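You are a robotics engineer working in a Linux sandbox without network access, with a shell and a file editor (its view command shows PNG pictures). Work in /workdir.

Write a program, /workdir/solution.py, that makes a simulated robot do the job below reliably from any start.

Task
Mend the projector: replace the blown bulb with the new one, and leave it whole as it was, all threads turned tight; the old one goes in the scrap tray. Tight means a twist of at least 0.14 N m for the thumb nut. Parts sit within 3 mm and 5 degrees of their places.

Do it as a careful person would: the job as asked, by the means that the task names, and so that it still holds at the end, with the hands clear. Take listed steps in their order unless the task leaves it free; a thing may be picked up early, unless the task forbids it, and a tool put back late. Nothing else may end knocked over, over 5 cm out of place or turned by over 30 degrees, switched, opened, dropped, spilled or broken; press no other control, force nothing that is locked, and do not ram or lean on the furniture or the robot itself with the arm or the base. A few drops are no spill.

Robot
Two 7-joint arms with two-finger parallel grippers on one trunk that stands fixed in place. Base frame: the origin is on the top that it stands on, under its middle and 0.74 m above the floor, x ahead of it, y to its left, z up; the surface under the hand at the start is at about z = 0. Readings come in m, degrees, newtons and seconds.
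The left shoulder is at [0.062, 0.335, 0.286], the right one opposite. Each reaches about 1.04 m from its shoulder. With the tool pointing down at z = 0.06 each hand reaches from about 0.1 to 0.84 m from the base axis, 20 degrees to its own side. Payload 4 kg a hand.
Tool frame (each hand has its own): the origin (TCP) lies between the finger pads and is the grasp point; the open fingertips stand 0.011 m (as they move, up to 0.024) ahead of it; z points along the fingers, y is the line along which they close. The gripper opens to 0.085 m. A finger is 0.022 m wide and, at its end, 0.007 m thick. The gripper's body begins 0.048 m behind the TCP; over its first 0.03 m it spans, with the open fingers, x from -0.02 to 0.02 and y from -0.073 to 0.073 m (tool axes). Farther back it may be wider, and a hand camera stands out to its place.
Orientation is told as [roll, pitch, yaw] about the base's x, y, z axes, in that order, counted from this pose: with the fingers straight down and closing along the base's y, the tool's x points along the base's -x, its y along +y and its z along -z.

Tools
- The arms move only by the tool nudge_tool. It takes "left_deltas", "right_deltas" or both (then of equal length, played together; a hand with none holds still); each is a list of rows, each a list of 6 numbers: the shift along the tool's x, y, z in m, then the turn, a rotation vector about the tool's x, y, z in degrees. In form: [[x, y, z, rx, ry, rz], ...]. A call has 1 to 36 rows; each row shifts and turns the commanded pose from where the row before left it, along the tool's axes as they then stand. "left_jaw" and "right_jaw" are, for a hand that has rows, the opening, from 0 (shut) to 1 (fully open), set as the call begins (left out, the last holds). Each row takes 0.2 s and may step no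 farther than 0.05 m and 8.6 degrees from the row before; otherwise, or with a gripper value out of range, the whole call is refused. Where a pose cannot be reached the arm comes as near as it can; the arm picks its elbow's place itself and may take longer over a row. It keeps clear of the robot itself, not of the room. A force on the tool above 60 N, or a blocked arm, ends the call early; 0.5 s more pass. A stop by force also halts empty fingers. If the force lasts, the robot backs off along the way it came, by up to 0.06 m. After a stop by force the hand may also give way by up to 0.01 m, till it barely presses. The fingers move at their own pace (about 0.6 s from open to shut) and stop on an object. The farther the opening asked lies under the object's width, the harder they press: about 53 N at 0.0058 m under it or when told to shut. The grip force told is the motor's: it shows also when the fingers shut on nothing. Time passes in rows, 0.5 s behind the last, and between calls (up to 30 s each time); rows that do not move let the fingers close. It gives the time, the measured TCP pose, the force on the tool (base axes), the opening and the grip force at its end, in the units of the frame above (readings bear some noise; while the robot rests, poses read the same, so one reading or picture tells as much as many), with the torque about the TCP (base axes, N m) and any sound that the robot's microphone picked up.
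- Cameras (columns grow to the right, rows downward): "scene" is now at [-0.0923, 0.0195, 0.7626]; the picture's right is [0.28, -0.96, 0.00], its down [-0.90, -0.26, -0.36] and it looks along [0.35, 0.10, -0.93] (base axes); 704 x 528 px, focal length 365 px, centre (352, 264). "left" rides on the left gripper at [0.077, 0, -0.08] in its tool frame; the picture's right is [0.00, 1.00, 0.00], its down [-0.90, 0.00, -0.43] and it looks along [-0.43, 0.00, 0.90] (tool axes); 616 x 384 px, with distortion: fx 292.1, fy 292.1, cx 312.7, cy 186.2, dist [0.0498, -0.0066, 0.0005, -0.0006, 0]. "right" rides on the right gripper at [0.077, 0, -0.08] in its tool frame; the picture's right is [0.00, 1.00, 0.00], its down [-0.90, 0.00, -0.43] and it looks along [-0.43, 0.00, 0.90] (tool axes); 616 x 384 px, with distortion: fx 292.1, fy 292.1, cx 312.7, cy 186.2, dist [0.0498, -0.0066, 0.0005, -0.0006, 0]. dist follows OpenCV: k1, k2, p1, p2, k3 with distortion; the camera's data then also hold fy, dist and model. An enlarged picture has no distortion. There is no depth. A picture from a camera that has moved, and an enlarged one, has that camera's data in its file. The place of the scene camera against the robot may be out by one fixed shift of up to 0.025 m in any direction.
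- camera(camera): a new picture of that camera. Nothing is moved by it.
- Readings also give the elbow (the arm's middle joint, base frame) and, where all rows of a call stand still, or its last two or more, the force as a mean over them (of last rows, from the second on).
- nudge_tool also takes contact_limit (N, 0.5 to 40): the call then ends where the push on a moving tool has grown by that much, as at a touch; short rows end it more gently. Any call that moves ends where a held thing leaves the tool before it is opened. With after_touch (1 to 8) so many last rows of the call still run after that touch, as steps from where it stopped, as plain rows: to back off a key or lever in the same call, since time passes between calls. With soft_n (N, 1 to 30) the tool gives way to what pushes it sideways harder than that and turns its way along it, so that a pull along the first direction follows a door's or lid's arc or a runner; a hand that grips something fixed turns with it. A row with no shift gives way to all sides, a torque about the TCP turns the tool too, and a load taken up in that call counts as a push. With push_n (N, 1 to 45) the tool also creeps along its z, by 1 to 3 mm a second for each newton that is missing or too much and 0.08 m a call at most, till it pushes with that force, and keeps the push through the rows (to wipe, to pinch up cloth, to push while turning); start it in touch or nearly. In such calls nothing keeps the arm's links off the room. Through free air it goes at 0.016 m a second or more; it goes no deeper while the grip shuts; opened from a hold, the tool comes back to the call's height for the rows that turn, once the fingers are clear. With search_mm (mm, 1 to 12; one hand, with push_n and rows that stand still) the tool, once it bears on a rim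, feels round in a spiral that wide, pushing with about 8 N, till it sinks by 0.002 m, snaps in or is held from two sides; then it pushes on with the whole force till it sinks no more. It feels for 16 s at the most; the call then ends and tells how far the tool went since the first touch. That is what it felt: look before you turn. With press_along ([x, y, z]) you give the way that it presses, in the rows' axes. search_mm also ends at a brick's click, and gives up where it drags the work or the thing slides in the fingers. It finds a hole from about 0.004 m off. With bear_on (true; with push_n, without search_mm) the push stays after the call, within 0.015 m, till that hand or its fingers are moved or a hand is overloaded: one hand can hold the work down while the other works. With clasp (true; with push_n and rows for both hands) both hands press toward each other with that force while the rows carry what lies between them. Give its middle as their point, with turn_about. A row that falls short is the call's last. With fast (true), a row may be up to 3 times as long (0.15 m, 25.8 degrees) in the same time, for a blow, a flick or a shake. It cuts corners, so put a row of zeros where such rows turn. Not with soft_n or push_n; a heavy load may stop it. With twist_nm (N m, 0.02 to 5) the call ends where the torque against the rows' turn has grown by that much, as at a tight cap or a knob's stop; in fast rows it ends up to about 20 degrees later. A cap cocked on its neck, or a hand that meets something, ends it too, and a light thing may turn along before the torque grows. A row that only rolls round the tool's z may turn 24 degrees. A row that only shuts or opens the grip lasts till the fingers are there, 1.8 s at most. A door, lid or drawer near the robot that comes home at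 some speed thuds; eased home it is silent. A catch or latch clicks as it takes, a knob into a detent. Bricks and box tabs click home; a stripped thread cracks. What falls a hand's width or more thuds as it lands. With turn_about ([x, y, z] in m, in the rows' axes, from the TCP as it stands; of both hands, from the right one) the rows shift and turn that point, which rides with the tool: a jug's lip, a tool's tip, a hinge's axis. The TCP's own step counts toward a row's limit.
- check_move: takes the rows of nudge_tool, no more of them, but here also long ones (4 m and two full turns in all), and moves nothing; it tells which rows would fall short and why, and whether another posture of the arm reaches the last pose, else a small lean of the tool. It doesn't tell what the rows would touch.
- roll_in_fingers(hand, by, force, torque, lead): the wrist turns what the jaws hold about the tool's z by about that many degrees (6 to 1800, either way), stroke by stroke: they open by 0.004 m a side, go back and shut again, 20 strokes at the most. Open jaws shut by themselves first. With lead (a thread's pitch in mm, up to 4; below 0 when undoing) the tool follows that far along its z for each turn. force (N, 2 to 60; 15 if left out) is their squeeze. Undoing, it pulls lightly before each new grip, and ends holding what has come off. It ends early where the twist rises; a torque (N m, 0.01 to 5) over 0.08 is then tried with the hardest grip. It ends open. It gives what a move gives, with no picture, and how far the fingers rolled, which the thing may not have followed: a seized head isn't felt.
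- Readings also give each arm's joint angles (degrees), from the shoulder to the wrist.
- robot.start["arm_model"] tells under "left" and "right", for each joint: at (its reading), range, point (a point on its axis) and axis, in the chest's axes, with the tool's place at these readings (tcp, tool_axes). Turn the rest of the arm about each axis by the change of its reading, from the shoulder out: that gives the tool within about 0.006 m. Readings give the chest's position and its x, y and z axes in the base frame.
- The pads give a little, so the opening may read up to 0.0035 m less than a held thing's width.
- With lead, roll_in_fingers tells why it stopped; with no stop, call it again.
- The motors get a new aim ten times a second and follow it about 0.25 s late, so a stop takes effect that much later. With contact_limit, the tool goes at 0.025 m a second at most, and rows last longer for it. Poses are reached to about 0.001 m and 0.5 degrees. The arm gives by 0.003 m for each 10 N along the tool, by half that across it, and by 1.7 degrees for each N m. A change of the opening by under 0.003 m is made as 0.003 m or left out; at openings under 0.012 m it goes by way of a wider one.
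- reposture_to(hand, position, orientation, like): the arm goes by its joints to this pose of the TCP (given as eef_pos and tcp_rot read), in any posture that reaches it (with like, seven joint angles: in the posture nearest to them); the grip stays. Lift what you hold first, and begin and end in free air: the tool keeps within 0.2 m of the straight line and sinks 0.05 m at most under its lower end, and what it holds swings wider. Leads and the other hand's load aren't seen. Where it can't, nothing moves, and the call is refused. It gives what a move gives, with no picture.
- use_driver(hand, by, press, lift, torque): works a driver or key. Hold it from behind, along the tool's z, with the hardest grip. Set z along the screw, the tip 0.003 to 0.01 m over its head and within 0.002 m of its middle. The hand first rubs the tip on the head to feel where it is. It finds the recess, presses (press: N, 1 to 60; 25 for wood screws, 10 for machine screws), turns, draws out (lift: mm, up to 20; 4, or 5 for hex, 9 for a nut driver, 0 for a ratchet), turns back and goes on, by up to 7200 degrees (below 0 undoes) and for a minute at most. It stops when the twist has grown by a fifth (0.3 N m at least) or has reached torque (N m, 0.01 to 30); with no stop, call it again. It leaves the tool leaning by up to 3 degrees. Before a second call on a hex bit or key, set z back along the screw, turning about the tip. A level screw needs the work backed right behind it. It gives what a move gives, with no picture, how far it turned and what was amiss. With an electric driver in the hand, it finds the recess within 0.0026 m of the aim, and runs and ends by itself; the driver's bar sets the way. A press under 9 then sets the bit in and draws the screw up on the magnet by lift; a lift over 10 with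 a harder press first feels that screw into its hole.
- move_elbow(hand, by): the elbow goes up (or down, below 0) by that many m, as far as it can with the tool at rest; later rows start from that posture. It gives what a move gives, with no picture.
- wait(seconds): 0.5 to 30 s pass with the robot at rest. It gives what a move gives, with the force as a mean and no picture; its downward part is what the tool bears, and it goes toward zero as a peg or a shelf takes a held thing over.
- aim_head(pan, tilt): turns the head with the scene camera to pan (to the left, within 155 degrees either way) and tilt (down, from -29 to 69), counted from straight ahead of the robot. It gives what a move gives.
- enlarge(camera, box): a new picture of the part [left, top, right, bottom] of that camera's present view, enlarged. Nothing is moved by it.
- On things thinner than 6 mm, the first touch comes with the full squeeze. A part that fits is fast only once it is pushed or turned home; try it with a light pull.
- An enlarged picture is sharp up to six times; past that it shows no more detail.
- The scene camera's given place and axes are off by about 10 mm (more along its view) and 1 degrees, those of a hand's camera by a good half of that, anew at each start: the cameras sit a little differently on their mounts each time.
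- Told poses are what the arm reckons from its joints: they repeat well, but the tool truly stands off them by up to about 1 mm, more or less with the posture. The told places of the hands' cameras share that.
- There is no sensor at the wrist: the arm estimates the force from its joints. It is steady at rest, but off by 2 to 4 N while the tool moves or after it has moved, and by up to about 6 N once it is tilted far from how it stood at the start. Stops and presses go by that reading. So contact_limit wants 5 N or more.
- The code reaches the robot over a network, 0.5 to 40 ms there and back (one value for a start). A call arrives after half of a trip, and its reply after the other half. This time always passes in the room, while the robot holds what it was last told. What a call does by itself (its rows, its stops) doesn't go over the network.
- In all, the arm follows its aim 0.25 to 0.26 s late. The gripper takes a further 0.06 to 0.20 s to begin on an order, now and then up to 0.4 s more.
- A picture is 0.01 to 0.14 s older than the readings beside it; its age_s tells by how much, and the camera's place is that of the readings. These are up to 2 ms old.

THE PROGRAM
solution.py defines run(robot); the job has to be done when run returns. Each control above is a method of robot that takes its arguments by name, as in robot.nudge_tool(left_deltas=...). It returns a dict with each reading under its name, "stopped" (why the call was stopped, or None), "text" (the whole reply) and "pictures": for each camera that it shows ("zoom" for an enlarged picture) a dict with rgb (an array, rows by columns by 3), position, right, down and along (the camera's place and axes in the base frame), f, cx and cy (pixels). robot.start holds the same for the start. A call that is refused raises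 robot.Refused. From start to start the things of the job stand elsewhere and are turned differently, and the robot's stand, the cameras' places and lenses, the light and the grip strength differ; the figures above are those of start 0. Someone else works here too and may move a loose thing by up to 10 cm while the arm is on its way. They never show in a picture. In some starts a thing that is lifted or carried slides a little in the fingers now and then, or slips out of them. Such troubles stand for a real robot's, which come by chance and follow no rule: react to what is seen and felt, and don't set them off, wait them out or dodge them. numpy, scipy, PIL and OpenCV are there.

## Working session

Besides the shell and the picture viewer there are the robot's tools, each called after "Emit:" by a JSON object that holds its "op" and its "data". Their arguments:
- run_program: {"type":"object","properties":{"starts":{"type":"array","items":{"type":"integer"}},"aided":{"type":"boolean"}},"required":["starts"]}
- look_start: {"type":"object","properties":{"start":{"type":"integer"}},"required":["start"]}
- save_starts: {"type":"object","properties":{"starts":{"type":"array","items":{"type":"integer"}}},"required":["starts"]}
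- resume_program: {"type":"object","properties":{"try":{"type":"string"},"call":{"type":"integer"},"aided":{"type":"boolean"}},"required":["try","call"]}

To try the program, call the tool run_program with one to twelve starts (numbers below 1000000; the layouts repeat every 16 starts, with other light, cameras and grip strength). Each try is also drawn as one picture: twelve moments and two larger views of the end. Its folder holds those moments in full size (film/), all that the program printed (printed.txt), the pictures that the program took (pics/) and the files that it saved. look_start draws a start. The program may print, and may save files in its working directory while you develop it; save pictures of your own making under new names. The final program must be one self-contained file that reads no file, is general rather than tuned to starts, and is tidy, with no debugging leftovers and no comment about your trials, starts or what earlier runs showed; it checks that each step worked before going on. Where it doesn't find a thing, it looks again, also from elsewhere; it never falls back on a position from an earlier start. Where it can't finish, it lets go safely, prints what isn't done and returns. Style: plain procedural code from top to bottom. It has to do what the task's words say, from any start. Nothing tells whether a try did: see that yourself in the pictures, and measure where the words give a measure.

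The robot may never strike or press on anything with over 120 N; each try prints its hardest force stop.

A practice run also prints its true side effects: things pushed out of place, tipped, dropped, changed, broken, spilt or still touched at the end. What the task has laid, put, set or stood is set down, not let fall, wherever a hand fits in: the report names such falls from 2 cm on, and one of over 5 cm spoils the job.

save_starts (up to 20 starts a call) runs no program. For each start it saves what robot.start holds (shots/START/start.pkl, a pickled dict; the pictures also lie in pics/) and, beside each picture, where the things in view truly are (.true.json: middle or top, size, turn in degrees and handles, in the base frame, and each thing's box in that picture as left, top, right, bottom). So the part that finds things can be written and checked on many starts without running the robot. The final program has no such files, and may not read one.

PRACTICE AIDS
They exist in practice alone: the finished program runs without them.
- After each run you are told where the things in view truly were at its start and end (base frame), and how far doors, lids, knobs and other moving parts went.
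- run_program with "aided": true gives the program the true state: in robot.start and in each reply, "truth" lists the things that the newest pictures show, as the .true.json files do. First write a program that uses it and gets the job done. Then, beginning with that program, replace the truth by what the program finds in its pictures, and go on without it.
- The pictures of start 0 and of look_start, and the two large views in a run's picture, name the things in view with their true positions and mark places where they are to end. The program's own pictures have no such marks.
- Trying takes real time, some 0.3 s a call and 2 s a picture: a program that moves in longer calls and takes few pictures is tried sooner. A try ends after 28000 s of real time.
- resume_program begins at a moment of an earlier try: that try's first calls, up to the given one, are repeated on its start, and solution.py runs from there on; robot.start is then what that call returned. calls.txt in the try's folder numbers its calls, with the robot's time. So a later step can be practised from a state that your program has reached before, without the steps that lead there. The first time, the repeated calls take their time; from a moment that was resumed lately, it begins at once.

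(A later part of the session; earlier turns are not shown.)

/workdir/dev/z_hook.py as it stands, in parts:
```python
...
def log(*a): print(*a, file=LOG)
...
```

```bash
cd /workdir; cat > tw.py <<'E'
import re,sys,numpy as np
for r in sys.argv[1:]:
    L=open(f'runs/{r}/log.txt').read()
    for part in L.split('=== STEP ')[1:]:
        if not part.startswith('tighten'): continue
        out=[];acc=[]
        for l in part.split('\n'):
            m=re.search(r'^ *[\d.]+ (\S+) . \[.*?, ([-\d.]+)\] \[.*?\] F\[.*?, (-?\d+)\] M([-\d.]+) w([\d.]+) g(\d+)',l)
            if not m: continue
            if 'twist_felt' in m[1]: acc.append(float(m[4])); continue
            if acc: out.append('%d'%(100*np.mean(acc))); acc=[]; hard=1
            if m[1].endswith('tighten>spin') and int(m[6])<42: out.append('[s%d g%s z%s F%s]'%(100*float(m[4]),m[6],m[2][1:],m[3]))
            if 'grasp>set_jaws' in m[1] and int(m[6])>42: out.append('|H%d:'%(100*float(m[4])))
        print(r,part[:18].strip(),' '.join(out)[:1500],'\n')
E
python tw.py 016_start5 016_start6; python - <<'E'
import re,numpy as np
for r in (5,6):
    L=open(f'/workdir/runs/016_start{r}/log.txt').read().split('\n'); E={}
    for a,b in zip(L,L[1:]):
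        if b.strip().startswith('err') and 'STOP' not in a:
            k=a.split()[1].split('>'); k='>'.join(k[-2:]) if k[-1] in('spin','true_up','set_jaws') else k[-1]
            E.setdefault(k,[]).append(eval(b.split('err')[1]))
    for k,v in E.items():
        if len(v)>8: print(r,k.ljust(22),len(v),np.mean(v,0).round(1),np.std(v,0).round(2))
E
```

```text
016_start5 tighten front nut [s5 g17 z79.9 F3] [s2 g17 z79.3 F4] [s2 g21 z78.3 F3] [s5 g16 z76.4 F1] [s9 g17 z77.5 F2] [s2 g16 z76.2 F3] [s-2 g16 z74.9 F1] [s6 g17 z74.9 F2] [s5 g17 z75.0 F0] [s3 g21 z74.3 F1] [s15 g16 z72.6 F1] [s11 g20 z72.6 F1] |H-12: 11 11 12 6 1 3 18 21 [s-1 g18 z72.6 F1] |H-1: 18 16 9 10 -3 -7 -9 1 [s16 g18 z72.5 F1] |H-6: -6 -4 0 0 3 -6 -5 -11 [s16 g16 z72.4 F1] |H-4: 5 11 -3 13 21 14 25 3 [s16 g20 z72.8 F2] |H-9: 4 -7 -5 -4 12 22 14 13 [s23 g20 z72.6 F1] |H7: 17 -2 -13 -13 -2 6 5 4 [s11 g20 z72.6 F-1] |H2: -3 3 -12 -9 7 19 16 22 [s0 g20 z72.7 F1] |H1: 6 -1 -11 -11 -10 16 8 13 [s5 g20 z72.4 F0] |H-5: 0 1 -8 -12 3 15 20 20 [s2 g20 z72.9 F0] |H8: 14 6 0 10 -1 20 19 9 [s15 g15 z72.6 F0] |H-3: 16 0 -2 -12 -8 18 18 16 [s16 g20 z72.5 F0] |H12: 21 17 3 -2 -5 6 25 35 

016_start5 tighten rear nut [s-2 g17 z79.4 F2] [s11 g17 z79.1 F1] [s-1 g21 z78.6 F0] [s8 g17 z78.1 F1] [s-2 g16 z77.5 F1] [s4 g17 z76.4 F-1] [s8 g17 z76.5 F1] [s9 g16 z75.0 F0] [s4 g17 z74.9 F1] [s2 g17 z74.8 F1] [s19 g23 z74.1 F-1] [s4 g17 z72.6 F-2] |H-3: 14 24 24 4 16 20 10 9 [s38 g17 z72.5 F-2] |H-12: 10 28 

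016_start6 tighten front nut [s10 g20 z79.6 F4] [s5 g24 z79.3 F4] [s1 g24 z78.1 F1] [s3 g25 z77.8 F3] [s1 g25 z77.6 F2] [s17 g25 z76.8 F4] [s4 g24 z76.2 F3] [s-1 g25 z75.6 F4] [s4 g25 z74.9 F3] [s20 g24 z74.9 F5] [s11 g25 z72.7 F0] [s14 g24 z72.3 F1] |H2: 8 -5 5 2 16 28 

016_start6 tighten rear nut [s16 g20 z79.7 F3] [s-6 g25 z79.0 F4] [s2 g23 z78.3 F2] [s7 g24 z78.5 F5] [s22 g25 z77.7 F5] [s6 g23 z76.9 F4] [s19 g23 z75.4 F1] [s6 g25 z76.1 F5] [s17 g24 z75.3 F4] [s8 g25 z74.4 F4] [s16 g24 z72.6 F2] [s14 g24 z72.6 F2] |H6: 0 15 9 14 19 30 

5 travel                 72 [-0. -0. -0.  0. -0. -0.] [0.33 0.35 0.31 0.13 0.13 0.13]
5 reach>set_jaws         12 [ 0.1 -0.   0.   0.   0.1  0. ] [0.31 0.2  0.19 0.13 0.09 0.14]
5 reach>true_up          24 [-0.1 -0.2 -0.1 -0.   0.   0. ] [0.55 0.44 0.36 0.18 0.22 0.17]
5 feel_down              22 [-0.   0.2  0.2 -0.  -0.1  0. ] [0.62 0.37 0.29 0.12 0.15 0.2 ]
5 grasp>set_jaws         88 [-0.1  0.3 -0.1 -0.   0.   0. ] [0.46 0.43 0.44 0.19 0.18 0.23]
5 lift                   20 [-0.  -0.1 -0.3 -0.1 -0.  -0. ] [0.31 0.34 0.39 0.25 0.23 0.11]
5 lower>true_up          20 [ 0.1 -0.  -0.2 -0.   0.   0. ] [0.57 0.38 0.4  0.15 0.2  0.26]
5 let_go>set_jaws        10 [-0.1  0.2  0.1  0.  -0.   0. ] [0.12 0.45 0.21 0.04 0.06 0.  ]
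5 let_go                 10 [-0.1  0.2 -0.4  0.   0.   0. ] [0.46 0.39 0.28 0.08 0.08 0.  ]
5 recover                15 [-0.   0.4 -0.4  0.   0.  -0. ] [0.22 0.33 0.44 0.02 0.   0.02]
5 take_nut_off>spin      30 [ 0.9 -0.1 -0.  -0.1  0.1 -0.4] [0.61 0.48 0.48 0.11 0.17 0.22]
5 wind_back>spin         76 [-0. -0. -0. -0.  0.  0.] [0.47 0.4  0.46 0.18 0.16 0.19]
5 wind_back>true_up      76 [-0.1  0.  -0.1  0.   0.   0. ] [0.5  0.35 0.46 0.19 0.17 0.23]
5 tighten                38 [-0.   0.6 -1.   0.   0.   0.1] [0.52 0.36 0.48 0.2  0.17 0.25]
5 tighten>spin           142 [-0.   0.1  0.   0.   0.  -0.3] [0.68 0.44 0.78 0.16 0.19 0.35]
6 travel                 106 [-0.   0.   0.1 -0.  -0.  -0. ] [0.32 0.38 0.41 0.14 0.14 0.14]
6 reach>set_jaws         16 [-0.1 -0.1  0.1  0.  -0.  -0. ] [0.23 0.24 0.38 0.09 0.11 0.13]
6 reach>true_up          32 [ 0.1 -0.1 -0.1 -0.  -0.   0. ] [0.35 0.38 0.51 0.13 0.17 0.17]
6 feel_down              34 [-0.1 -0.1  0.1 -0.   0.   0. ] [0.45 0.54 0.52 0.17 0.17 0.18]
6 grasp>set_jaws         60 [ 0.1 -0.2 -0.1  0.   0.   0. ] [0.43 0.55 0.43 0.18 0.2  0.2 ]
6 lift                   28 [ 0.1 -0.1 -0.3 -0.  -0.1  0.1] [0.41 0.44 0.49 0.19 0.24 0.16]
6 lower>true_up          36 [ 0.2  0.  -0.2  0.  -0.   0. ] [0.44 0.45 0.48 0.2  0.17 0.21]
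6 let_go>set_jaws        14 [ 0.1 -0.2  0.2  0.   0.   0. ] [0.41 0.36 0.32 0.05 0.13 0.03]
6 let_go                 14 [-0.1  0.  -0.2  0.   0.  -0. ] [0.52 0.37 0.35 0.08 0.16 0.05]
6 take_nut_off>spin      22 [-0.6 -0.6  0.1  0.  -0.2 -0.2] [0.61 0.2  0.42 0.15 0.18 0.23]
6 wind_back>spin         44 [-0.  0. -0.  0.  0. -0.] [0.41 0.28 0.34 0.16 0.14 0.17]
6 wind_back>true_up      44 [ 0.1 -0.   0.1 -0.   0.   0. ] [0.47 0.27 0.43 0.13 0.18 0.21]
6 recover                22 [-0.2 -0.3 -0.3 -0.   0.   0. ] [0.21 0.23 0.28 0.03 0.03 0.03]
6 tighten                26 [ 0.1 -0.6 -1.1  0.1  0.   0.2] [0.47 0.18 0.36 0.14 0.2  0.19]
6 tighten>spin           36 [ 0.3  0.2 -0.4 -0.  -0.   0.1] [0.76 0.56 1.02 0.13 0.24 0.47]
```

```bash
cd /workdir && ls && wc -l dev/*.py && cat mk.sh && cat dev/a_motion.py
```

```text
dev
log.txt
mk.sh
mont.py
pics
pm.py
runs
shots
solution.py
start0
tw.py
   263 dev/a_motion.py
    37 dev/b0_view.py
    63 dev/b1_fit.py
   122 dev/b_things.py
   285 dev/c_sight.py
   349 dev/d_plan.py
    22 dev/e1.py
    24 dev/e2.py
    44 dev/e3.py
    46 dev/e4.py
    16 dev/e5.py
    32 dev/e6.py
    60 dev/e7.py
    21 dev/e8.py
   574 dev/e_job.py
    16 dev/geo.py
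    26 dev/kin0.py
    49 dev/lib0.py
    38 dev/lib1.py
     5 dev/m1.py
    42 dev/off.py
    14 dev/t1.py
    25 dev/t10.py
    28 dev/t11.py
    15 dev/t12.py
    12 dev/t13.py
    19 dev/t14.py
    15 dev/t15.py
    28 dev/t16.py
    14 dev/t17.py
    53 dev/t2.py
    29 dev/t3.py
    17 dev/t4.py
    17 dev/t5.py
    22 dev/t6.py
    11 dev/t7.py
    14 dev/t8.py
    59 dev/t9.py
    18 dev/t_fk.py
    13 dev/t_ik.py
    47 dev/x_collect.py
    25 dev/x_collect2.py
    63 dev/z_hook.py
  2692 total
#!/bin/bash
cd /workdir/dev
if [ "$1" = final ]; then cat a_motion.py b_things.py c_sight.py d_plan.py e_job.py > ../solution.py; else cat a_motion.py b_things.py c_sight.py d_plan.py e_job.py z_hook.py > ../solution.py; fi
cd ..; python -c "import solution" && python -m pyflakes solution.py 2>/dev/null; wc -l solution.py
"""Mend the projector: nuts off, hood off, old bulb to the tray, new bulb in, hood on, nuts tight.

Lengths are in m, angles in degrees, and poses are 4 x 4 matrices in the base frame.
A step that goes wrong raises RuntimeError; it is then begun again from a fresh look.
"""
import heapq
import itertools

import cv2
import numpy as np
from scipy.optimize import least_squares
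from scipy.spatial.distance import cdist
from scipy.spatial.transform import Rotation

# ----------------------------------------------------------------------------- poses

FINGERS_DOWN = np.diag([1.0, -1.0, -1.0, 1.0])
HALF_TURN = np.diag([-1.0, -1.0, 1.0, 1.0])


def shift(x=0.0, y=0.0, z=0.0):
    pose = np.eye(4)
    pose[:3, 3] = x, y, z
    return pose


def turn(axis, degrees):
    i, j = {"x": (1, 2), "y": (2, 0), "z": (0, 1)}[axis]
    cos, sin = np.cos(np.radians(degrees)), np.sin(np.radians(degrees))
    pose = np.eye(4)
    pose[i, i], pose[i, j], pose[j, i], pose[j, j] = cos, -sin, sin, cos
    return pose


def step(row):
    """The pose change of a row: a shift, then a rotation vector."""
    pose = shift(*row[:3])
    pose[:3, :3] = cv2.Rodrigues(np.radians(np.array(row[3:], float)))[0]
    return pose


def row_between(first, second):
    change = np.linalg.inv(first) @ second
    return np.r_[change[:3, 3], Rotation.from_matrix(change[:3, :3]).as_rotvec(degrees=True)]


def apply(pose, points):
    return np.asarray(points) @ pose[:3, :3].T + pose[:3, 3]


def bearing(vector):
    return np.degrees(np.arctan2(vector[1], vector[0]))


def distance(first, second):
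    return np.linalg.norm(first[:3, 3] - second[:3, 3])


def raised(pose, height):
    return shift(z=height) @ pose


def tool_pose(point, heading, lean=0.0):
    """Fingers down at a point, the camera toward the heading; a lean above 0 lowers the camera."""
    return shift(*point) @ turn("z", heading) @ turn("y", lean) @ FINGERS_DOWN


# ----------------------------------------------------------------------------- the arms

SIDE = {"left": 1, "right": -1}
UPPER_ARM, FOREARM, WRIST_TO_TCP = 0.421, 0.3145, 0.3095
JOINT_LIMITS = np.array([170, 120, 170, 142, 170, 113, 170])
FULL_OPENING = 0.085

rig = {}


def shoulder(hand):
    return np.array([0.06, 0.33 * SIDE[hand], 0.286])


def other(hand):
    return "left" if hand == "right" else "right"


def outward(hand, point):
    """The heading at which the last joint is in the middle of its range."""
    return bearing(np.asarray(point)[:2] - shoulder(hand)[:2])


def links(hand, joints):
    """Elbow, wrist and tool pose at these joint angles."""
    side = SIDE[hand]
    elbow = (shift(*shoulder(hand)) @ turn("z", -side * joints[0]) @ turn("y", joints[1])
             @ shift(z=UPPER_ARM))
    wrist = elbow @ turn("z", side * joints[2]) @ turn("y", joints[3]) @ shift(z=FOREARM)
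    tool = (wrist @ turn("z", side * joints[4]) @ turn("y", joints[5]) @ turn("z", side * joints[6])
            @ shift(z=WRIST_TO_TCP) @ HALF_TURN)
    return elbow[:3, 3], wrist[:3, 3], tool


def posture(hand, pose, like=np.zeros(7)):
    """Joint angles for a tool pose with the elbow straight up, or None if it is out of reach."""
    span = pose[:3, 3] - WRIST_TO_TCP * pose[:3, 2] - shoulder(hand)
    length = np.linalg.norm(span)
    if not 0.2 < length < UPPER_ARM + FOREARM - 0.015 or np.hypot(span[0], span[1]) < 0.1:
        return None
    bend = np.arccos((length ** 2 - UPPER_ARM ** 2 - FOREARM ** 2) / (2 * UPPER_ARM * FOREARM))
    tip = np.arccos(span[2] / length) - np.arcsin(FOREARM * np.sin(bend) / length)
    swing, tip, bend = bearing(span), np.degrees(tip), np.degrees(bend)
    hand_turn = (turn("z", swing) @ turn("y", tip + bend)).T @ pose @ HALF_TURN
    options = []
    for flip in (0, 180):
        roll = (bearing(hand_turn[:3, 2]) + flip + 180) % 360 - 180
        rest = turn("z", -roll) @ hand_turn
        pitch = np.degrees(np.arctan2(rest[0, 2], rest[2, 2]))
        spin = bearing((turn("y", -pitch) @ rest)[:3, 0])
        side = SIDE[hand]
        joints = np.array([-side * swing, tip, 0, bend, side * roll, pitch, side * spin])
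        if abs(swing) < 125 and (np.abs(joints) < JOINT_LIMITS).all():
            options.append(joints)
    return min(options, key=lambda q: abs(q[4]) + 0.5 * abs(q[4] - like[4]), default=None)


def fingertip(width):
    """How far the fingertips stand ahead of the TCP at this opening."""
    return np.sqrt(0.0572 ** 2 - (width / 2 - 0.005) ** 2) - 0.0328


def finger_balls(width):
    """Balls (x, y, z, radius) in the tool frame that cover both fingers."""
    pad, tip = width / 2, fingertip(width)
    quarter = [(0.0075, pad + 0.0035, tip - 0.0035, 0.005), (0.0075, pad + 0.0035, tip - 0.012, 0.005),
               (0.0075, pad + 0.005, tip - 0.022, 0.007), (0.0065, pad + 0.01, tip - 0.036, 0.011),
               (0.0065, pad + 0.0255, tip - 0.051, 0.011), (0.013, pad + 0.006, tip - 0.048, 0.011),
               (0.005, pad / 2 + 0.04, -0.056, 0.016), (0.004, 0.054, -0.078, 0.02)]
    return np.array([(a * x, b * y, z, r) for x, y, z, r in quarter for a in (1, -1) for b in (1, -1)])


HAND_BALLS = np.array([
    (0, 0.02, -0.073, 0.029), (0, -0.02, -0.073, 0.029), (0, 0, -0.11, 0.048), (0, 0, -0.15, 0.052),
    (-0.04, 0, -0.107, 0.033), (0.072, 0.01, -0.092, 0.031), (0.072, -0.01, -0.092, 0.031),
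    (0.048, 0.025, -0.175, 0.036), (0.048, -0.025, -0.175, 0.036), (0, 0, -0.2, 0.058),
    (0, 0, -0.25, 0.06), (0, 0, -0.31, 0.068)])
MAST_BALLS = np.array([(-0.01 - 0.105 * t, 0, 0.13 + 0.47 * t, 0.03) for t in np.linspace(-0.1, 1.1, 20)]
                      + [(-0.11, 0, 0.76, 0.1)])


def placed(pose, balls):
    return np.c_[apply(pose, balls[:, :3]), balls[:, 3]]


def rod(start, end, radius, count):
    return np.c_[np.linspace(start, end, count), np.full(count, radius)]


def column_balls(hand):
    return rod(shoulder(hand) * [1, 1, 0], shoulder(hand), 0.048, 13)


def arm_balls(hand, joints):
    elbow, wrist, _ = links(hand, joints)
    return np.r_[rod(shoulder(hand), elbow, 0.068, 8), rod(elbow, wrist, 0.064, 6)]


def robot_balls(hand):
    """Balls that cover one whole arm as it stands."""
    gripper = np.r_[HAND_BALLS, finger_balls(reading(hand, "gripper_width"))]
    return np.r_[column_balls(hand), arm_balls(hand, reading(hand, "joint angles")),
                 placed(measured(hand), gripper)]


# ----------------------------------------------------------------------------- commands


def command(name, **arguments):
    reply = getattr(rig["robot"], name)(**arguments)
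    if "clock" in reply:
        rig["now"] = reply
    return reply


def reading(hand, name):
    return np.array(rig["now"][hand + "_" + name])


def measured(hand):
    pose = shift(*reading(hand, "eef_pos"))
    angles = Rotation.from_euler("xyz", reading(hand, "tcp_rot"), degrees=True)
    pose[:3, :3] = angles.as_matrix() @ np.diag([-1.0, 1.0, -1.0])
    return pose


def aim(hand):
    """The pose that the hand was last told to take."""
    return rig["aim"][hand]


def rows_through(hand, poses):
    """Rows from the present aim through these poses, as finely rounded as the robot takes them."""
    rows, at = [], aim(hand)
    for pose in poses:
        row = row_between(at, pose)
        rows.append(np.r_[row[:3].round(4), row[3:].round(1)].tolist())
        at = at @ step(rows[-1])
    return rows, at


def stopped_as_asked(hand, reply):
    """True for a stop by a touch or a twist that was asked for; any other stop is a trouble."""
    why = reply["stopped"] or ("out of reach" if "out of reach" in reply["text"] else None)
    if why:
        rig["aim"][hand] = measured(hand)
        if "asked" not in why:
            raise RuntimeError("the %s hand stopped: %s" % (hand, why))
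    return bool(why)


def play(hand, poses, width=None, **limits):
    """Move through the poses, a row each. Returns whether one of the limits ended the move."""
    for first in range(0, len(poses), 36):
        rows, end = rows_through(hand, poses[first:first + 36])
        arguments = {hand + "_deltas": rows, **limits}
        if width is not None:
            arguments[hand + "_jaw"] = float(np.clip(width / FULL_OPENING, 0, 1))
        reply = command("nudge_tool", **arguments)
        rig["aim"][hand] = end
        if stopped_as_asked(hand, reply):
            return True
    return False


def line(first, second, stride=0.03, sweep=8.0):
    row = row_between(first, second)
    count = int(np.ceil(max(1, np.linalg.norm(row[:3]) / stride, np.linalg.norm(row[3:]) / sweep)))
    return [first @ step(row * (i + 1) / count) for i in range(count)]


def move(hand, pose, width=None, stride=0.03, **limits):
    return play(hand, line(aim(hand), pose, stride), width, **limits)


def set_jaws(hand, width):
    play(hand, [aim(hand)], width)
    return float(reading(hand, "gripper_width"))


def spin(hand, degrees, advance=0.0, width=None, per_row=12.0, **limits):
    """Turn about the tool's z while advancing along it; the jaws are set before the turn."""
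    count = int(np.ceil(abs(degrees) / per_row))
    parts = np.arange(0 if width is not None else 1, count + 1) / count
    poses = [aim(hand) @ shift(z=advance * part) @ turn("z", degrees * part) for part in parts]
    return play(hand, poses, width, **limits)


def reposture(hand, pose, joints):
    angles = Rotation.from_matrix(pose[:3, :3] @ np.diag([-1.0, 1.0, -1.0])).as_euler("xyz", degrees=True)
    reply = command("reposture_to", hand=hand, position=pose[:3, 3].round(4).tolist(),
                    orientation=angles.round(2).tolist(), like=joints.round(1).tolist())
    rig["aim"][hand] = pose
    stopped_as_asked(hand, reply)
```

```bash
cd /workdir && cat dev/b_things.py dev/c_sight.py
```

```text
# ----------------------------------------------------------------------------- the things
# A shape has a frame at its middle, z along its axis (the projector's is on the table under the
# hood, x toward the lens). Its "parts" are convex coloured pieces to find it by, "details" serve
# the last steps of a fit, and "blocks" are the boxes that the robot has to keep clear of.


def box(x, y, z):
    return np.array(list(itertools.product(x, y, z)), float)


def turned(*profile, x=0.0):
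    """The points of a round part about a vertical axis, from pairs of radius and height."""
    angles = np.linspace(0, 2 * np.pi, 24, endpoint=False)
    return np.array([(x + r * np.cos(a), r * np.sin(a), z) for r, z in profile for a in angles])


def solid(half, parts, details=(), **more):
    blocks = np.array([[(-h, h) for h in half]])
    return {"half": half, "parts": parts, "details": list(details), "blocks": blocks, **more}


DECK, HOOD_TOP, POST_TOP, SOCKET_TOP, TRAY_FLOOR = 0.078, 0.148, 0.159, 0.092, 0.004
PITCH = 0.001
BULB_BASE = (turned((0.0097, -0.03), (0.0097, -0.0115)), "brass")
BULB_GLASS = turned((0.0105, -0.0115), (0.0125, -0.007), (0.0125, 0.0205))
BULB_CAP = turned((0.0125, 0.0205), (0.0122, 0.0235), (0.009, 0.0275), (0.003, 0.03))
BULB = {"width": 0.025, "pinch": 0.011, "waist": 0.007, "round": True}
TRAY_OUTLINE = np.concatenate([turned((0.011, 0.014), (0.006, -0.014)) + corner
                               for corner in box((-0.054, 0.054), (-0.039, 0.039), (0,))])

NUT = solid((0.011, 0.011, 0.0075), [(turned((0.0107, -0.0075), (0.0107, 0.007)), "brass")],
            [(turned((0.0033, 0.0068)), "dark")],
            width=0.0218, pinch=0.0065, waist=0.0, round=True)
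NEW_BULB = solid((0.0125, 0.0125, 0.03), [(BULB_CAP, "blue"), BULB_BASE, (BULB_GLASS, "grey")], **BULB)
OLD_BULB = solid((0.0125, 0.0125, 0.03), [BULB_BASE, (np.r_[BULB_GLASS, BULB_CAP], "dark")], **BULB)
HOOD = solid((0.052, 0.027, 0.035), [(box((-0.052, 0.052), (-0.027, 0.027), (-0.035, 0.035)), "teal")],
             [(box((x - 0.0017, x + 0.0017), (-0.0164, 0.0164), (0.0354,)), "slot")
              for x in 0.0015 + 0.0097 * np.arange(-2.5, 3)],
             width=0.054, pinch=0.027, round=False)
HOLDER = solid((0.025, 0.025, 0.009), [(box((-0.025, 0.025), (-0.025, 0.025), (-0.009, 0.009)), "brass")],
               round=False)
TRAY = solid((0.065, 0.05, 0.014), [(TRAY_OUTLINE, "red")], round=False, blocks=np.array([
    [(-0.065, -0.057), (-0.05, 0.05), (-0.014, 0.014)], [(0.057, 0.065), (-0.05, 0.05), (-0.014, 0.014)],
    [(-0.065, 0.065), (-0.05, -0.042), (-0.014, 0.014)], [(-0.065, 0.065), (0.042, 0.05), (-0.014, 0.014)],
    [(-0.065, 0.065), (-0.05, 0.05), (-0.014, TRAY_FLOOR - 0.014)]]))
PROJECTOR = {
    "parts": [(box((-0.0812, -0.0628), (0.0478, 0.0606), (0.080, 0.083)), "red"),
              (box((-0.094, 0.141), (-0.074, 0.074), (0, DECK - 0.001)), "grey")],
    "details": [], "round": False,
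    "blocks": np.array([
        [(-0.095, 0.142), (-0.075, 0.075), (0, DECK)], [(0.1, 0.108), (-0.07, 0.07), (0, 0.137)],
        [(0.108, 0.193), (-0.036, 0.036), (0.07, 0.146)], [(-0.084, -0.06), (0.046, 0.062), (0, 0.088)],
        [(0.0425, 0.0475), (0.0175, 0.0225), (0, POST_TOP)],
        [(-0.0475, -0.0425), (-0.0225, -0.0175), (0, POST_TOP)],
        [(0.019, 0.027), (-0.017, 0.017), (0, 0.13)], [(-0.04, -0.03), (-0.017, 0.017), (0, 0.13)]])}
SOCKET_RING = (turned((0.0158, DECK), (0.0158, SOCKET_TOP - 0.001), x=-0.008), "light")
MAST_BLOCKS = np.array([[(-0.055, 0.055), (-0.055, 0.055), (0, 0.06)], [(-0.1, 0.072), (-0.03, 0.03), (0, 0.115)]])

SHAPES = {"projector": PROJECTOR, "hood": HOOD, "front nut": NUT, "rear nut": NUT, "old bulb": OLD_BULB,
          "new bulb": NEW_BULB, "tray": TRAY, "holder": HOLDER}
HOMES = {"hood": shift(0, 0, 0.113), "front nut": shift(0.0452, 0.0201, 0.1555),
         "rear nut": shift(-0.0452, -0.0201, 0.1555), "old bulb": shift(-0.008, 0, 0.108),
         "new bulb": shift(-0.008, 0, 0.108)}

where = {}
mounted = set()


def home(name):
    return where["projector"] @ HOMES[name]


def upright(pose):
    return pose[2, 2] > 0.8


def hull_points(name):
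    return np.concatenate([points for points, _ in SHAPES[name]["parts"]])


def pieces(name, kind):
    """The parts or details of a thing; the projector's take in what is mounted on it in sight."""
    own = list(SHAPES[name][kind])
    if name == "projector":
        riders = [rider for rider in ("hood", "front nut", "rear nut") if rider in mounted]
        own = [(apply(HOMES[rider], points), colour)
               for rider in riders for points, colour in SHAPES[rider][kind]] + own
        if kind == "details" and "hood" not in mounted:
            own.append(SOCKET_RING)
    return own


def within(name, point, half_x, half_y, middle=0.0):
    if name not in where:
        return False
    x, y, _ = apply(np.linalg.inv(where[name]), point)
    return abs(x - middle) < half_x and abs(y) < half_y


def ground(name, point):
    """The height of the surface on which a loose thing would rest at a point."""
    if name in ("projector", "tray", "holder"):
        return 0.0
    if name != "hood" and within("hood", point, 0.052, 0.027):
        return where["hood"][2, 3] + HOOD["half"][2]
    if within("projector", point, 0.118, 0.075, 0.0235):
        return DECK
    return TRAY_FLOOR if within("tray", point, 0.06, 0.045) else 0.0


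def resting_poses(name):
    """The ways in which a thing can rest with its middle over the origin."""
    shape = SHAPES[name]
    if name == "projector":
        return [turn("z", yaw) for yaw in range(0, 360, 10)]
    standing = shift(z=shape["half"][2])
    if not shape["round"]:
        return [turn("z", yaw) @ standing for yaw in range(0, 360 if name == "hood" else 180, 15)]
    lying = shift(z=shape["half"][0]) @ turn("y", 90)
    return [standing] + [turn("z", yaw) @ lying for yaw in range(0, 360, 20)]


# ----------------------------------------------------------------------------- pictures

CONTRAST = {"teal": 0.2, "slot": 0.12, "red": 0.25, "brass": 0.2, "blue": 0.15, "grey": 0.12, "dark": 0.2,
            "light": 0.15}
WOOD = (0.195, 0.465)
SURE = 0.48


def colour_cast(red, yellow, light):
    """How far the commonest warm colour in a wide picture is from that of the wooden table."""
    warm = (light > 3.8) & (light < 5.2)
    counts, reds, yellows = np.histogram2d(red[warm], yellow[warm], (40, 45), ((0, 0.4), (0.28, 0.73)))
    i, j = np.unravel_index(cv2.GaussianBlur(counts, (0, 0), 1.5).argmax(), counts.shape)
    return np.float32(reds[i] - WOOD[0]), np.float32(yellows[j] - WOOD[1])


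def make_view(camera, picture):
    """A picture as maps of how much each pixel has of each colour, and which pixels count as that colour."""
    mount = shift(*picture["position"])
    mount[:3, :3] = np.array([picture["right"], picture["down"], picture["along"]]).T
    r, g, b = cv2.split(np.log(cv2.GaussianBlur(picture["rgb"].astype(np.float32), (0, 0), 0.8) + 10))
    red, yellow, light = r - g, (r + g) / 2 - b, (r + g + b) / 3
    if camera not in rig["cast"]:
        rig["cast"][camera] = colour_cast(red, yellow, light)
    red, yellow = red - rig["cast"][camera][0], yellow - rig["cast"][camera][1]
    teal, brass = -0.75 * red - 0.5 * yellow, np.maximum(yellow, 12 * (r - np.log(238)))
    masks = {"teal": (red < -0.13) & (yellow < 0.03) & (red < 1.25 * yellow),
             "blue": (yellow < -0.12) & (red < -0.07) & (red >= 1.25 * yellow),
             "brass": (brass > 0.78) & (red < 0.5), "red": (red > 0.5) & (yellow < red + 0.1),
             "grey": (np.abs(red) < 0.14) & (np.abs(yellow - 0.05) < 0.25),
             "dark": (light < 4.05) & (np.abs(red) < 0.2) & (np.abs(yellow) < 0.3),
             "wood": (np.abs(red - WOOD[0]) < 0.11) & (np.abs(yellow - WOOD[1] - 0.03) < 0.2)}
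    return {"camera": camera, "mount": mount, "size": np.array(r.shape[::-1]), "focal": picture["f"],
            "centre": np.array([picture["cx"], picture["cy"]]),
            "dist": np.array(picture.get("dist", np.zeros(5)), float), "masks": masks,
            "teal": teal, "slot": -teal, "red": red, "brass": brass, "blue": -yellow,
            "grey": -np.abs(yellow), "dark": -light, "light": light}


def look(camera):
    return make_view(camera, command("camera", camera=camera)["pictures"][camera])


def look_closer(view, point, times):
    """An enlarged picture about a point, from the camera of a view that has just been taken."""
    half = view["size"] / times / 2
    middle = np.clip(project(view, point)[0], half, view["size"] - half)
    edges = np.r_[middle - half, middle + half].round().astype(int).tolist()
    return make_view(view["camera"], command("enlarge", camera=view["camera"], box=edges)["pictures"]["zoom"])


def camera_pose(view):
    return view["mount"] @ step(rig["camera error"][view["camera"]])


def project(view, points):
    """The pixels of points; those behind the camera land far outside the picture."""
    pose = camera_pose(view)
    local = (np.atleast_2d(points) - pose[:3, 3]) @ pose[:3, :3]
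    x, y = np.clip(local[:, :2] / np.maximum(local[:, 2:], 1e-3), -2.5, 2.5).T
    k1, k2, p1, p2, k3 = view["dist"]
    r2 = x * x + y * y
    gain = 1 + r2 * (k1 + r2 * (k2 + r2 * k3))
    bent = np.c_[x * gain + 2 * p1 * x * y + p2 * (r2 + 2 * x * x),
                 y * gain + 2 * p2 * x * y + p1 * (r2 + 2 * y * y)]
    return bent * view["focal"] + view["centre"]


def point_seen(view, pixel, height):
    """The point at a given height that shows at a pixel, or None."""
    flat = ((np.asarray(pixel) - view["centre"]) / view["focal"]).reshape(1, 1, 2)
    pose = camera_pose(view)
    ray = pose[:3, :3] @ np.r_[cv2.undistortPoints(flat, np.eye(3), view["dist"]).ravel(), 1]
    if ray[2] > -0.15 or pose[2, 3] < height + 0.02:
        return None
    return pose[:3, 3] + ray * (height - pose[2, 3]) / ray[2]


def sample(image, pixels):
    grid = np.asarray(pixels, np.float32)
    return cv2.remap(image, grid[..., 0], grid[..., 1], cv2.INTER_LINEAR, borderMode=cv2.BORDER_REPLICATE)


def inside(view, pixels):
    return ((pixels > 2) & (pixels < view["size"] - 3)).all(axis=-1)


def paint(canvas, pixels, value):
    hull = cv2.convexHull(np.round(pixels * 8).astype(np.int32))
    cv2.fillConvexPoly(canvas, hull, int(value), cv2.LINE_8, 3)


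# ----------------------------------------------------------------------------- fitting shapes to edges


def outline(view, points):
    """Points along the outline of a convex part in a picture, with their outward directions there."""
    pixels = project(view, points)
    hull = cv2.convexHull(pixels.astype(np.float32), returnPoints=False).ravel()
    sides = pixels[np.roll(hull, -1)] - pixels[hull]
    lengths = np.linalg.norm(sides, axis=1) + 1e-9
    ends = np.cumsum(lengths)
    count = int(np.clip(ends[-1] / 3, 12, 120))
    along = (np.arange(count) + 0.5) * ends[-1] / count
    side = np.searchsorted(ends, along)
    share = ((ends[side] - along) / lengths[side])[:, None]
    spots = points[hull[side]] * share + points[np.roll(hull, -1)[side]] * (1 - share)
    return spots, sides[side][:, ::-1] * [1, -1] / lengths[side, None]


def find_edges(view, name, pose, reach):
    """Seek the edges of a thing across its outlines, as far as reach.

    Each row holds a point of the thing, the direction across the outline there, and how far
    along that direction the edge lies in the picture."""
    parts = pieces(name, "parts") + (pieces(name, "details") if reach < 0.0035 else [])
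    found = []
    for points, colour in parts:
        spots, normals = outline(view, apply(pose, points))
        pixels = project(view, spots)
        depth = np.linalg.norm(camera_pose(view)[:3, 3] - spots.mean(axis=0))
        span = float(np.clip(reach * view["focal"] / depth, 2.5, 40))
        offsets = np.arange(-np.ceil(span) - 1.5, np.ceil(span) + 2, 0.5)
        profiles = sample(view[colour], pixels[:, None] + offsets[:, None] * normals[:, None])
        drop, offsets = (profiles[:, :-6] - profiles[:, 6:]) / CONTRAST[colour], offsets[3:-3]
        peaks = (drop[:, 1:-1] >= drop[:, :-2]) & (drop[:, 1:-1] > drop[:, 2:]) & (drop[:, 1:-1] > 1)
        merit = (1 + 0.2 * drop) * (1 - 0.4 * (offsets / np.ceil(span)) ** 2)
        best = np.argmax(merit[:, 1:-1] * peaks, axis=1) + 1
        before, top, after = (drop[np.arange(len(best)), best + k] for k in (-1, 0, 1))
        at = offsets[best] + 0.25 * (after - before) / np.maximum(2 * top - before - after, 1e-6)
        rows = np.c_[apply(np.linalg.inv(pose), spots), normals, (pixels * normals).sum(axis=1) + at]
        found.append(rows[peaks.any(axis=1) & inside(view, pixels)])
    return np.concatenate(found)


def misses(view, edges, pose, reach):
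    """How far the outlines lie from the edges found, with wild ones weighed down."""
    if not len(edges):
        return np.zeros(0)
    off = (project(view, apply(pose, edges[:, :3])) * edges[:, 3:5]).sum(axis=1) - edges[:, 5]
    return np.sign(off) * np.sqrt(np.log1p((off / max(0.5, 300 * reach)) ** 2))


def fit(view, name, pose, frame, spread, reaches=(0.008, 0.005, 0.003, 0.0015)):
    """Move a thing onto its edges in a picture. Spread tells how far it may be off along and
    about each axis of the frame; where that is zero, it stays."""
    free = np.flatnonzero(spread)
    local = np.linalg.inv(frame) @ pose

    def changed(amounts):
        row = np.zeros(6)
        row[free] = amounts * np.array(spread)[free]
        return frame @ step(row) @ local

    amounts = np.zeros(len(free))
    for reach in reaches:
        edges = find_edges(view, name, changed(amounts), reach)
        amounts = least_squares(lambda x: np.r_[misses(view, edges, changed(x), reach), x], amounts,
                                xtol=1e-4, ftol=1e-5).x
    return changed(amounts)


def fit_camera(views, name, pose):
    """Find both how a camera sits on its mount and where a thing stands, from several of its pictures."""
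    spread = np.array([0.006, 0.006, 0.006, 0.6, 0.6, 0.6, 0.05, 0.05, 20])

    def changed(amounts):
        values = amounts * spread
        rig["camera error"][views[0]["camera"]] = values[:6]
        return pose @ shift(*values[6:8]) @ turn("z", values[8])

    def all_misses(amounts, edges, reach):
        moved = changed(amounts)
        return np.concatenate([misses(view, found, moved, reach) for view, found in zip(views, edges)] + [amounts])

    amounts = np.zeros(9)
    for reach in (0.018, 0.012, 0.006, 0.003, 0.0015, 0.001):
        moved = changed(amounts)
        edges = [find_edges(view, name, moved, reach) for view in views]
        amounts = least_squares(all_misses, amounts, args=(edges, reach), xtol=1e-4, ftol=1e-5).x
    return changed(amounts)


def fit_resting(view, name, pose):
    turns = 0 if SHAPES[name]["round"] and upright(pose) else 10
    return fit(view, name, pose, shift(*pose[:3, 3]), (0.01, 0.01, 0, 0, 0, turns))


# ----------------------------------------------------------------------------- finding things


def likeness(view, name, pose):
    """How well the colours in a picture match a thing at this pose, from 0 to 1."""
    parts = [(apply(pose, points), colour) for points, colour in pieces(name, "parts")]
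    eye = camera_pose(view)[:3, 3]
    parts.sort(key=lambda part: -np.linalg.norm(part[0].mean(axis=0) - eye))
    pixels = [project(view, points) for points, _ in parts]
    low, high = np.concatenate(pixels).min(axis=0), np.concatenate(pixels).max(axis=0)
    margin = 2 + min(0.3 * (high - low).min(), 20)
    low = np.clip(low - margin, 0, view["size"]).astype(int)
    high = np.clip(high + margin, 0, view["size"]).astype(int)
    if (high - low).min() < 4:
        return 0.0
    window = np.s_[low[1]:high[1], low[0]:high[0]]
    colours = sorted({colour for _, colour in parts})
    labels = np.zeros((high - low)[::-1], np.uint8)
    for corners, (_, colour) in zip(pixels, parts):
        paint(labels, corners - low, colours.index(colour) + 1)
    total = weights = 0.0
    for label, colour in enumerate(colours, 1):
        drawn, seen = labels == label, view["masks"][colour][window]
        weight = min(drawn.sum() / (0.03 * max((labels > 0).sum(), 1)), 1)
        either = drawn if colour in ("grey", "dark") else drawn | seen
        total += weight * np.sqrt((drawn & seen).sum() / max(either.sum(), 1))
        weights += weight
    shown = inside(view, np.concatenate(pixels)).mean()
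    around = view["masks"]["wood"][window][labels == 0]
    on_table = name != "projector" and ground(name, pose[:3, 3]) == 0
    setting = min(1, 0.4 + 2 * around.mean()) if on_table and len(around) else 1
    return (total / max(weights, 1e-6)) ** 2 * min(1, 0.3 + 1.4 * shown) * setting


def taken(name, pose):
    """Whether a pose is out of the robot's reach, or another thing is known to be there."""
    if min(np.linalg.norm(pose[:2, 3] - shoulder(hand)[:2]) for hand in SIDE) > 0.7:
        return True
    for neighbour, at in where.items():
        if neighbour not in (name, "projector", "tray", "hood") and SHAPES[name]["round"]:
            ends = apply(at, [(0, 0, z * SHAPES[neighbour]["half"][2]) for z in (-0.7, 0, 0.7)])
            if np.linalg.norm(ends - pose[:3, 3], axis=1).min() < SHAPES[neighbour]["half"][0] + 0.006:
                return True
    return any(distance(pose, wrong) < 0.025 for wrong in rig["false leads"].get(name, []))


def patches(view, colour):
    """The largest patches of a colour, as their areas and middles."""
    _, _, stats, middles = cv2.connectedComponentsWithStats(view["masks"][colour].astype(np.uint8))
    return sorted(zip(stats[1:, cv2.CC_STAT_AREA], middles[1:].tolist()), reverse=True)[:25]


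def guesses(view, name):
    """Poses in which a thing would explain one of the patches of its leading colours."""
    levels = (0.0, TRAY_FLOOR, DECK, HOOD_TOP, 2 * HOOD["half"][2])
    for points, colour in pieces(name, "parts")[:2 if name == "new bulb" else 1]:
        for (area, pixel), level in itertools.product(patches(view, colour), levels):
            for rest in resting_poses(name):
                lead = apply(rest, points.mean(axis=0))
                point = point_seen(view, pixel, level + lead[2])
                if point is None:
                    break
                pose = shift(*(point - lead)) @ rest
                if abs(ground(name, pose[:3, 3]) - level) > 0.002:
                    continue
                drawn = cv2.convexHull(project(view, apply(pose, points)).astype(np.float32))
                if not 0.08 * cv2.contourArea(drawn) < area < 2.5 * cv2.contourArea(drawn) + 10:
                    break
                if not taken(name, pose):
                    yield pose


def matches(view, name):
    """The best matches for a thing in a picture, as likeness and pose, two at most from one place."""
    leads = []
    for pose in sorted(guesses(view, name), key=lambda pose: -likeness(view, name, pose)):
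        if len(leads) < 6 and sum(distance(pose, lead) < 0.04 for lead in leads) < 2:
            leads.append(pose)
    fitted = [fit_resting(view, name, pose) for pose in leads]
    return sorted(((likeness(view, name, pose), pose) for pose in fitted), key=lambda match: -match[0])


def seek(view, name):
    """The pose of a thing in a picture just taken, or None. What looks small is checked enlarged."""
    checked = []
    for score, pose in matches(view, name):
        times = min(5, distance(camera_pose(view), pose) / np.ptp(hull_points(name), axis=0).max() / 4)
        if times > 1.5 and score > 0.15 and all(distance(pose, seen) > 0.04 for seen in checked):
            checked.append(pose)
            score, pose = (matches(look_closer(view, pose[:3, 3], times), name) + [(0, None)])[0]
        elif times > 1.5:
            continue
        if score > SURE:
            return pose
    return None
```

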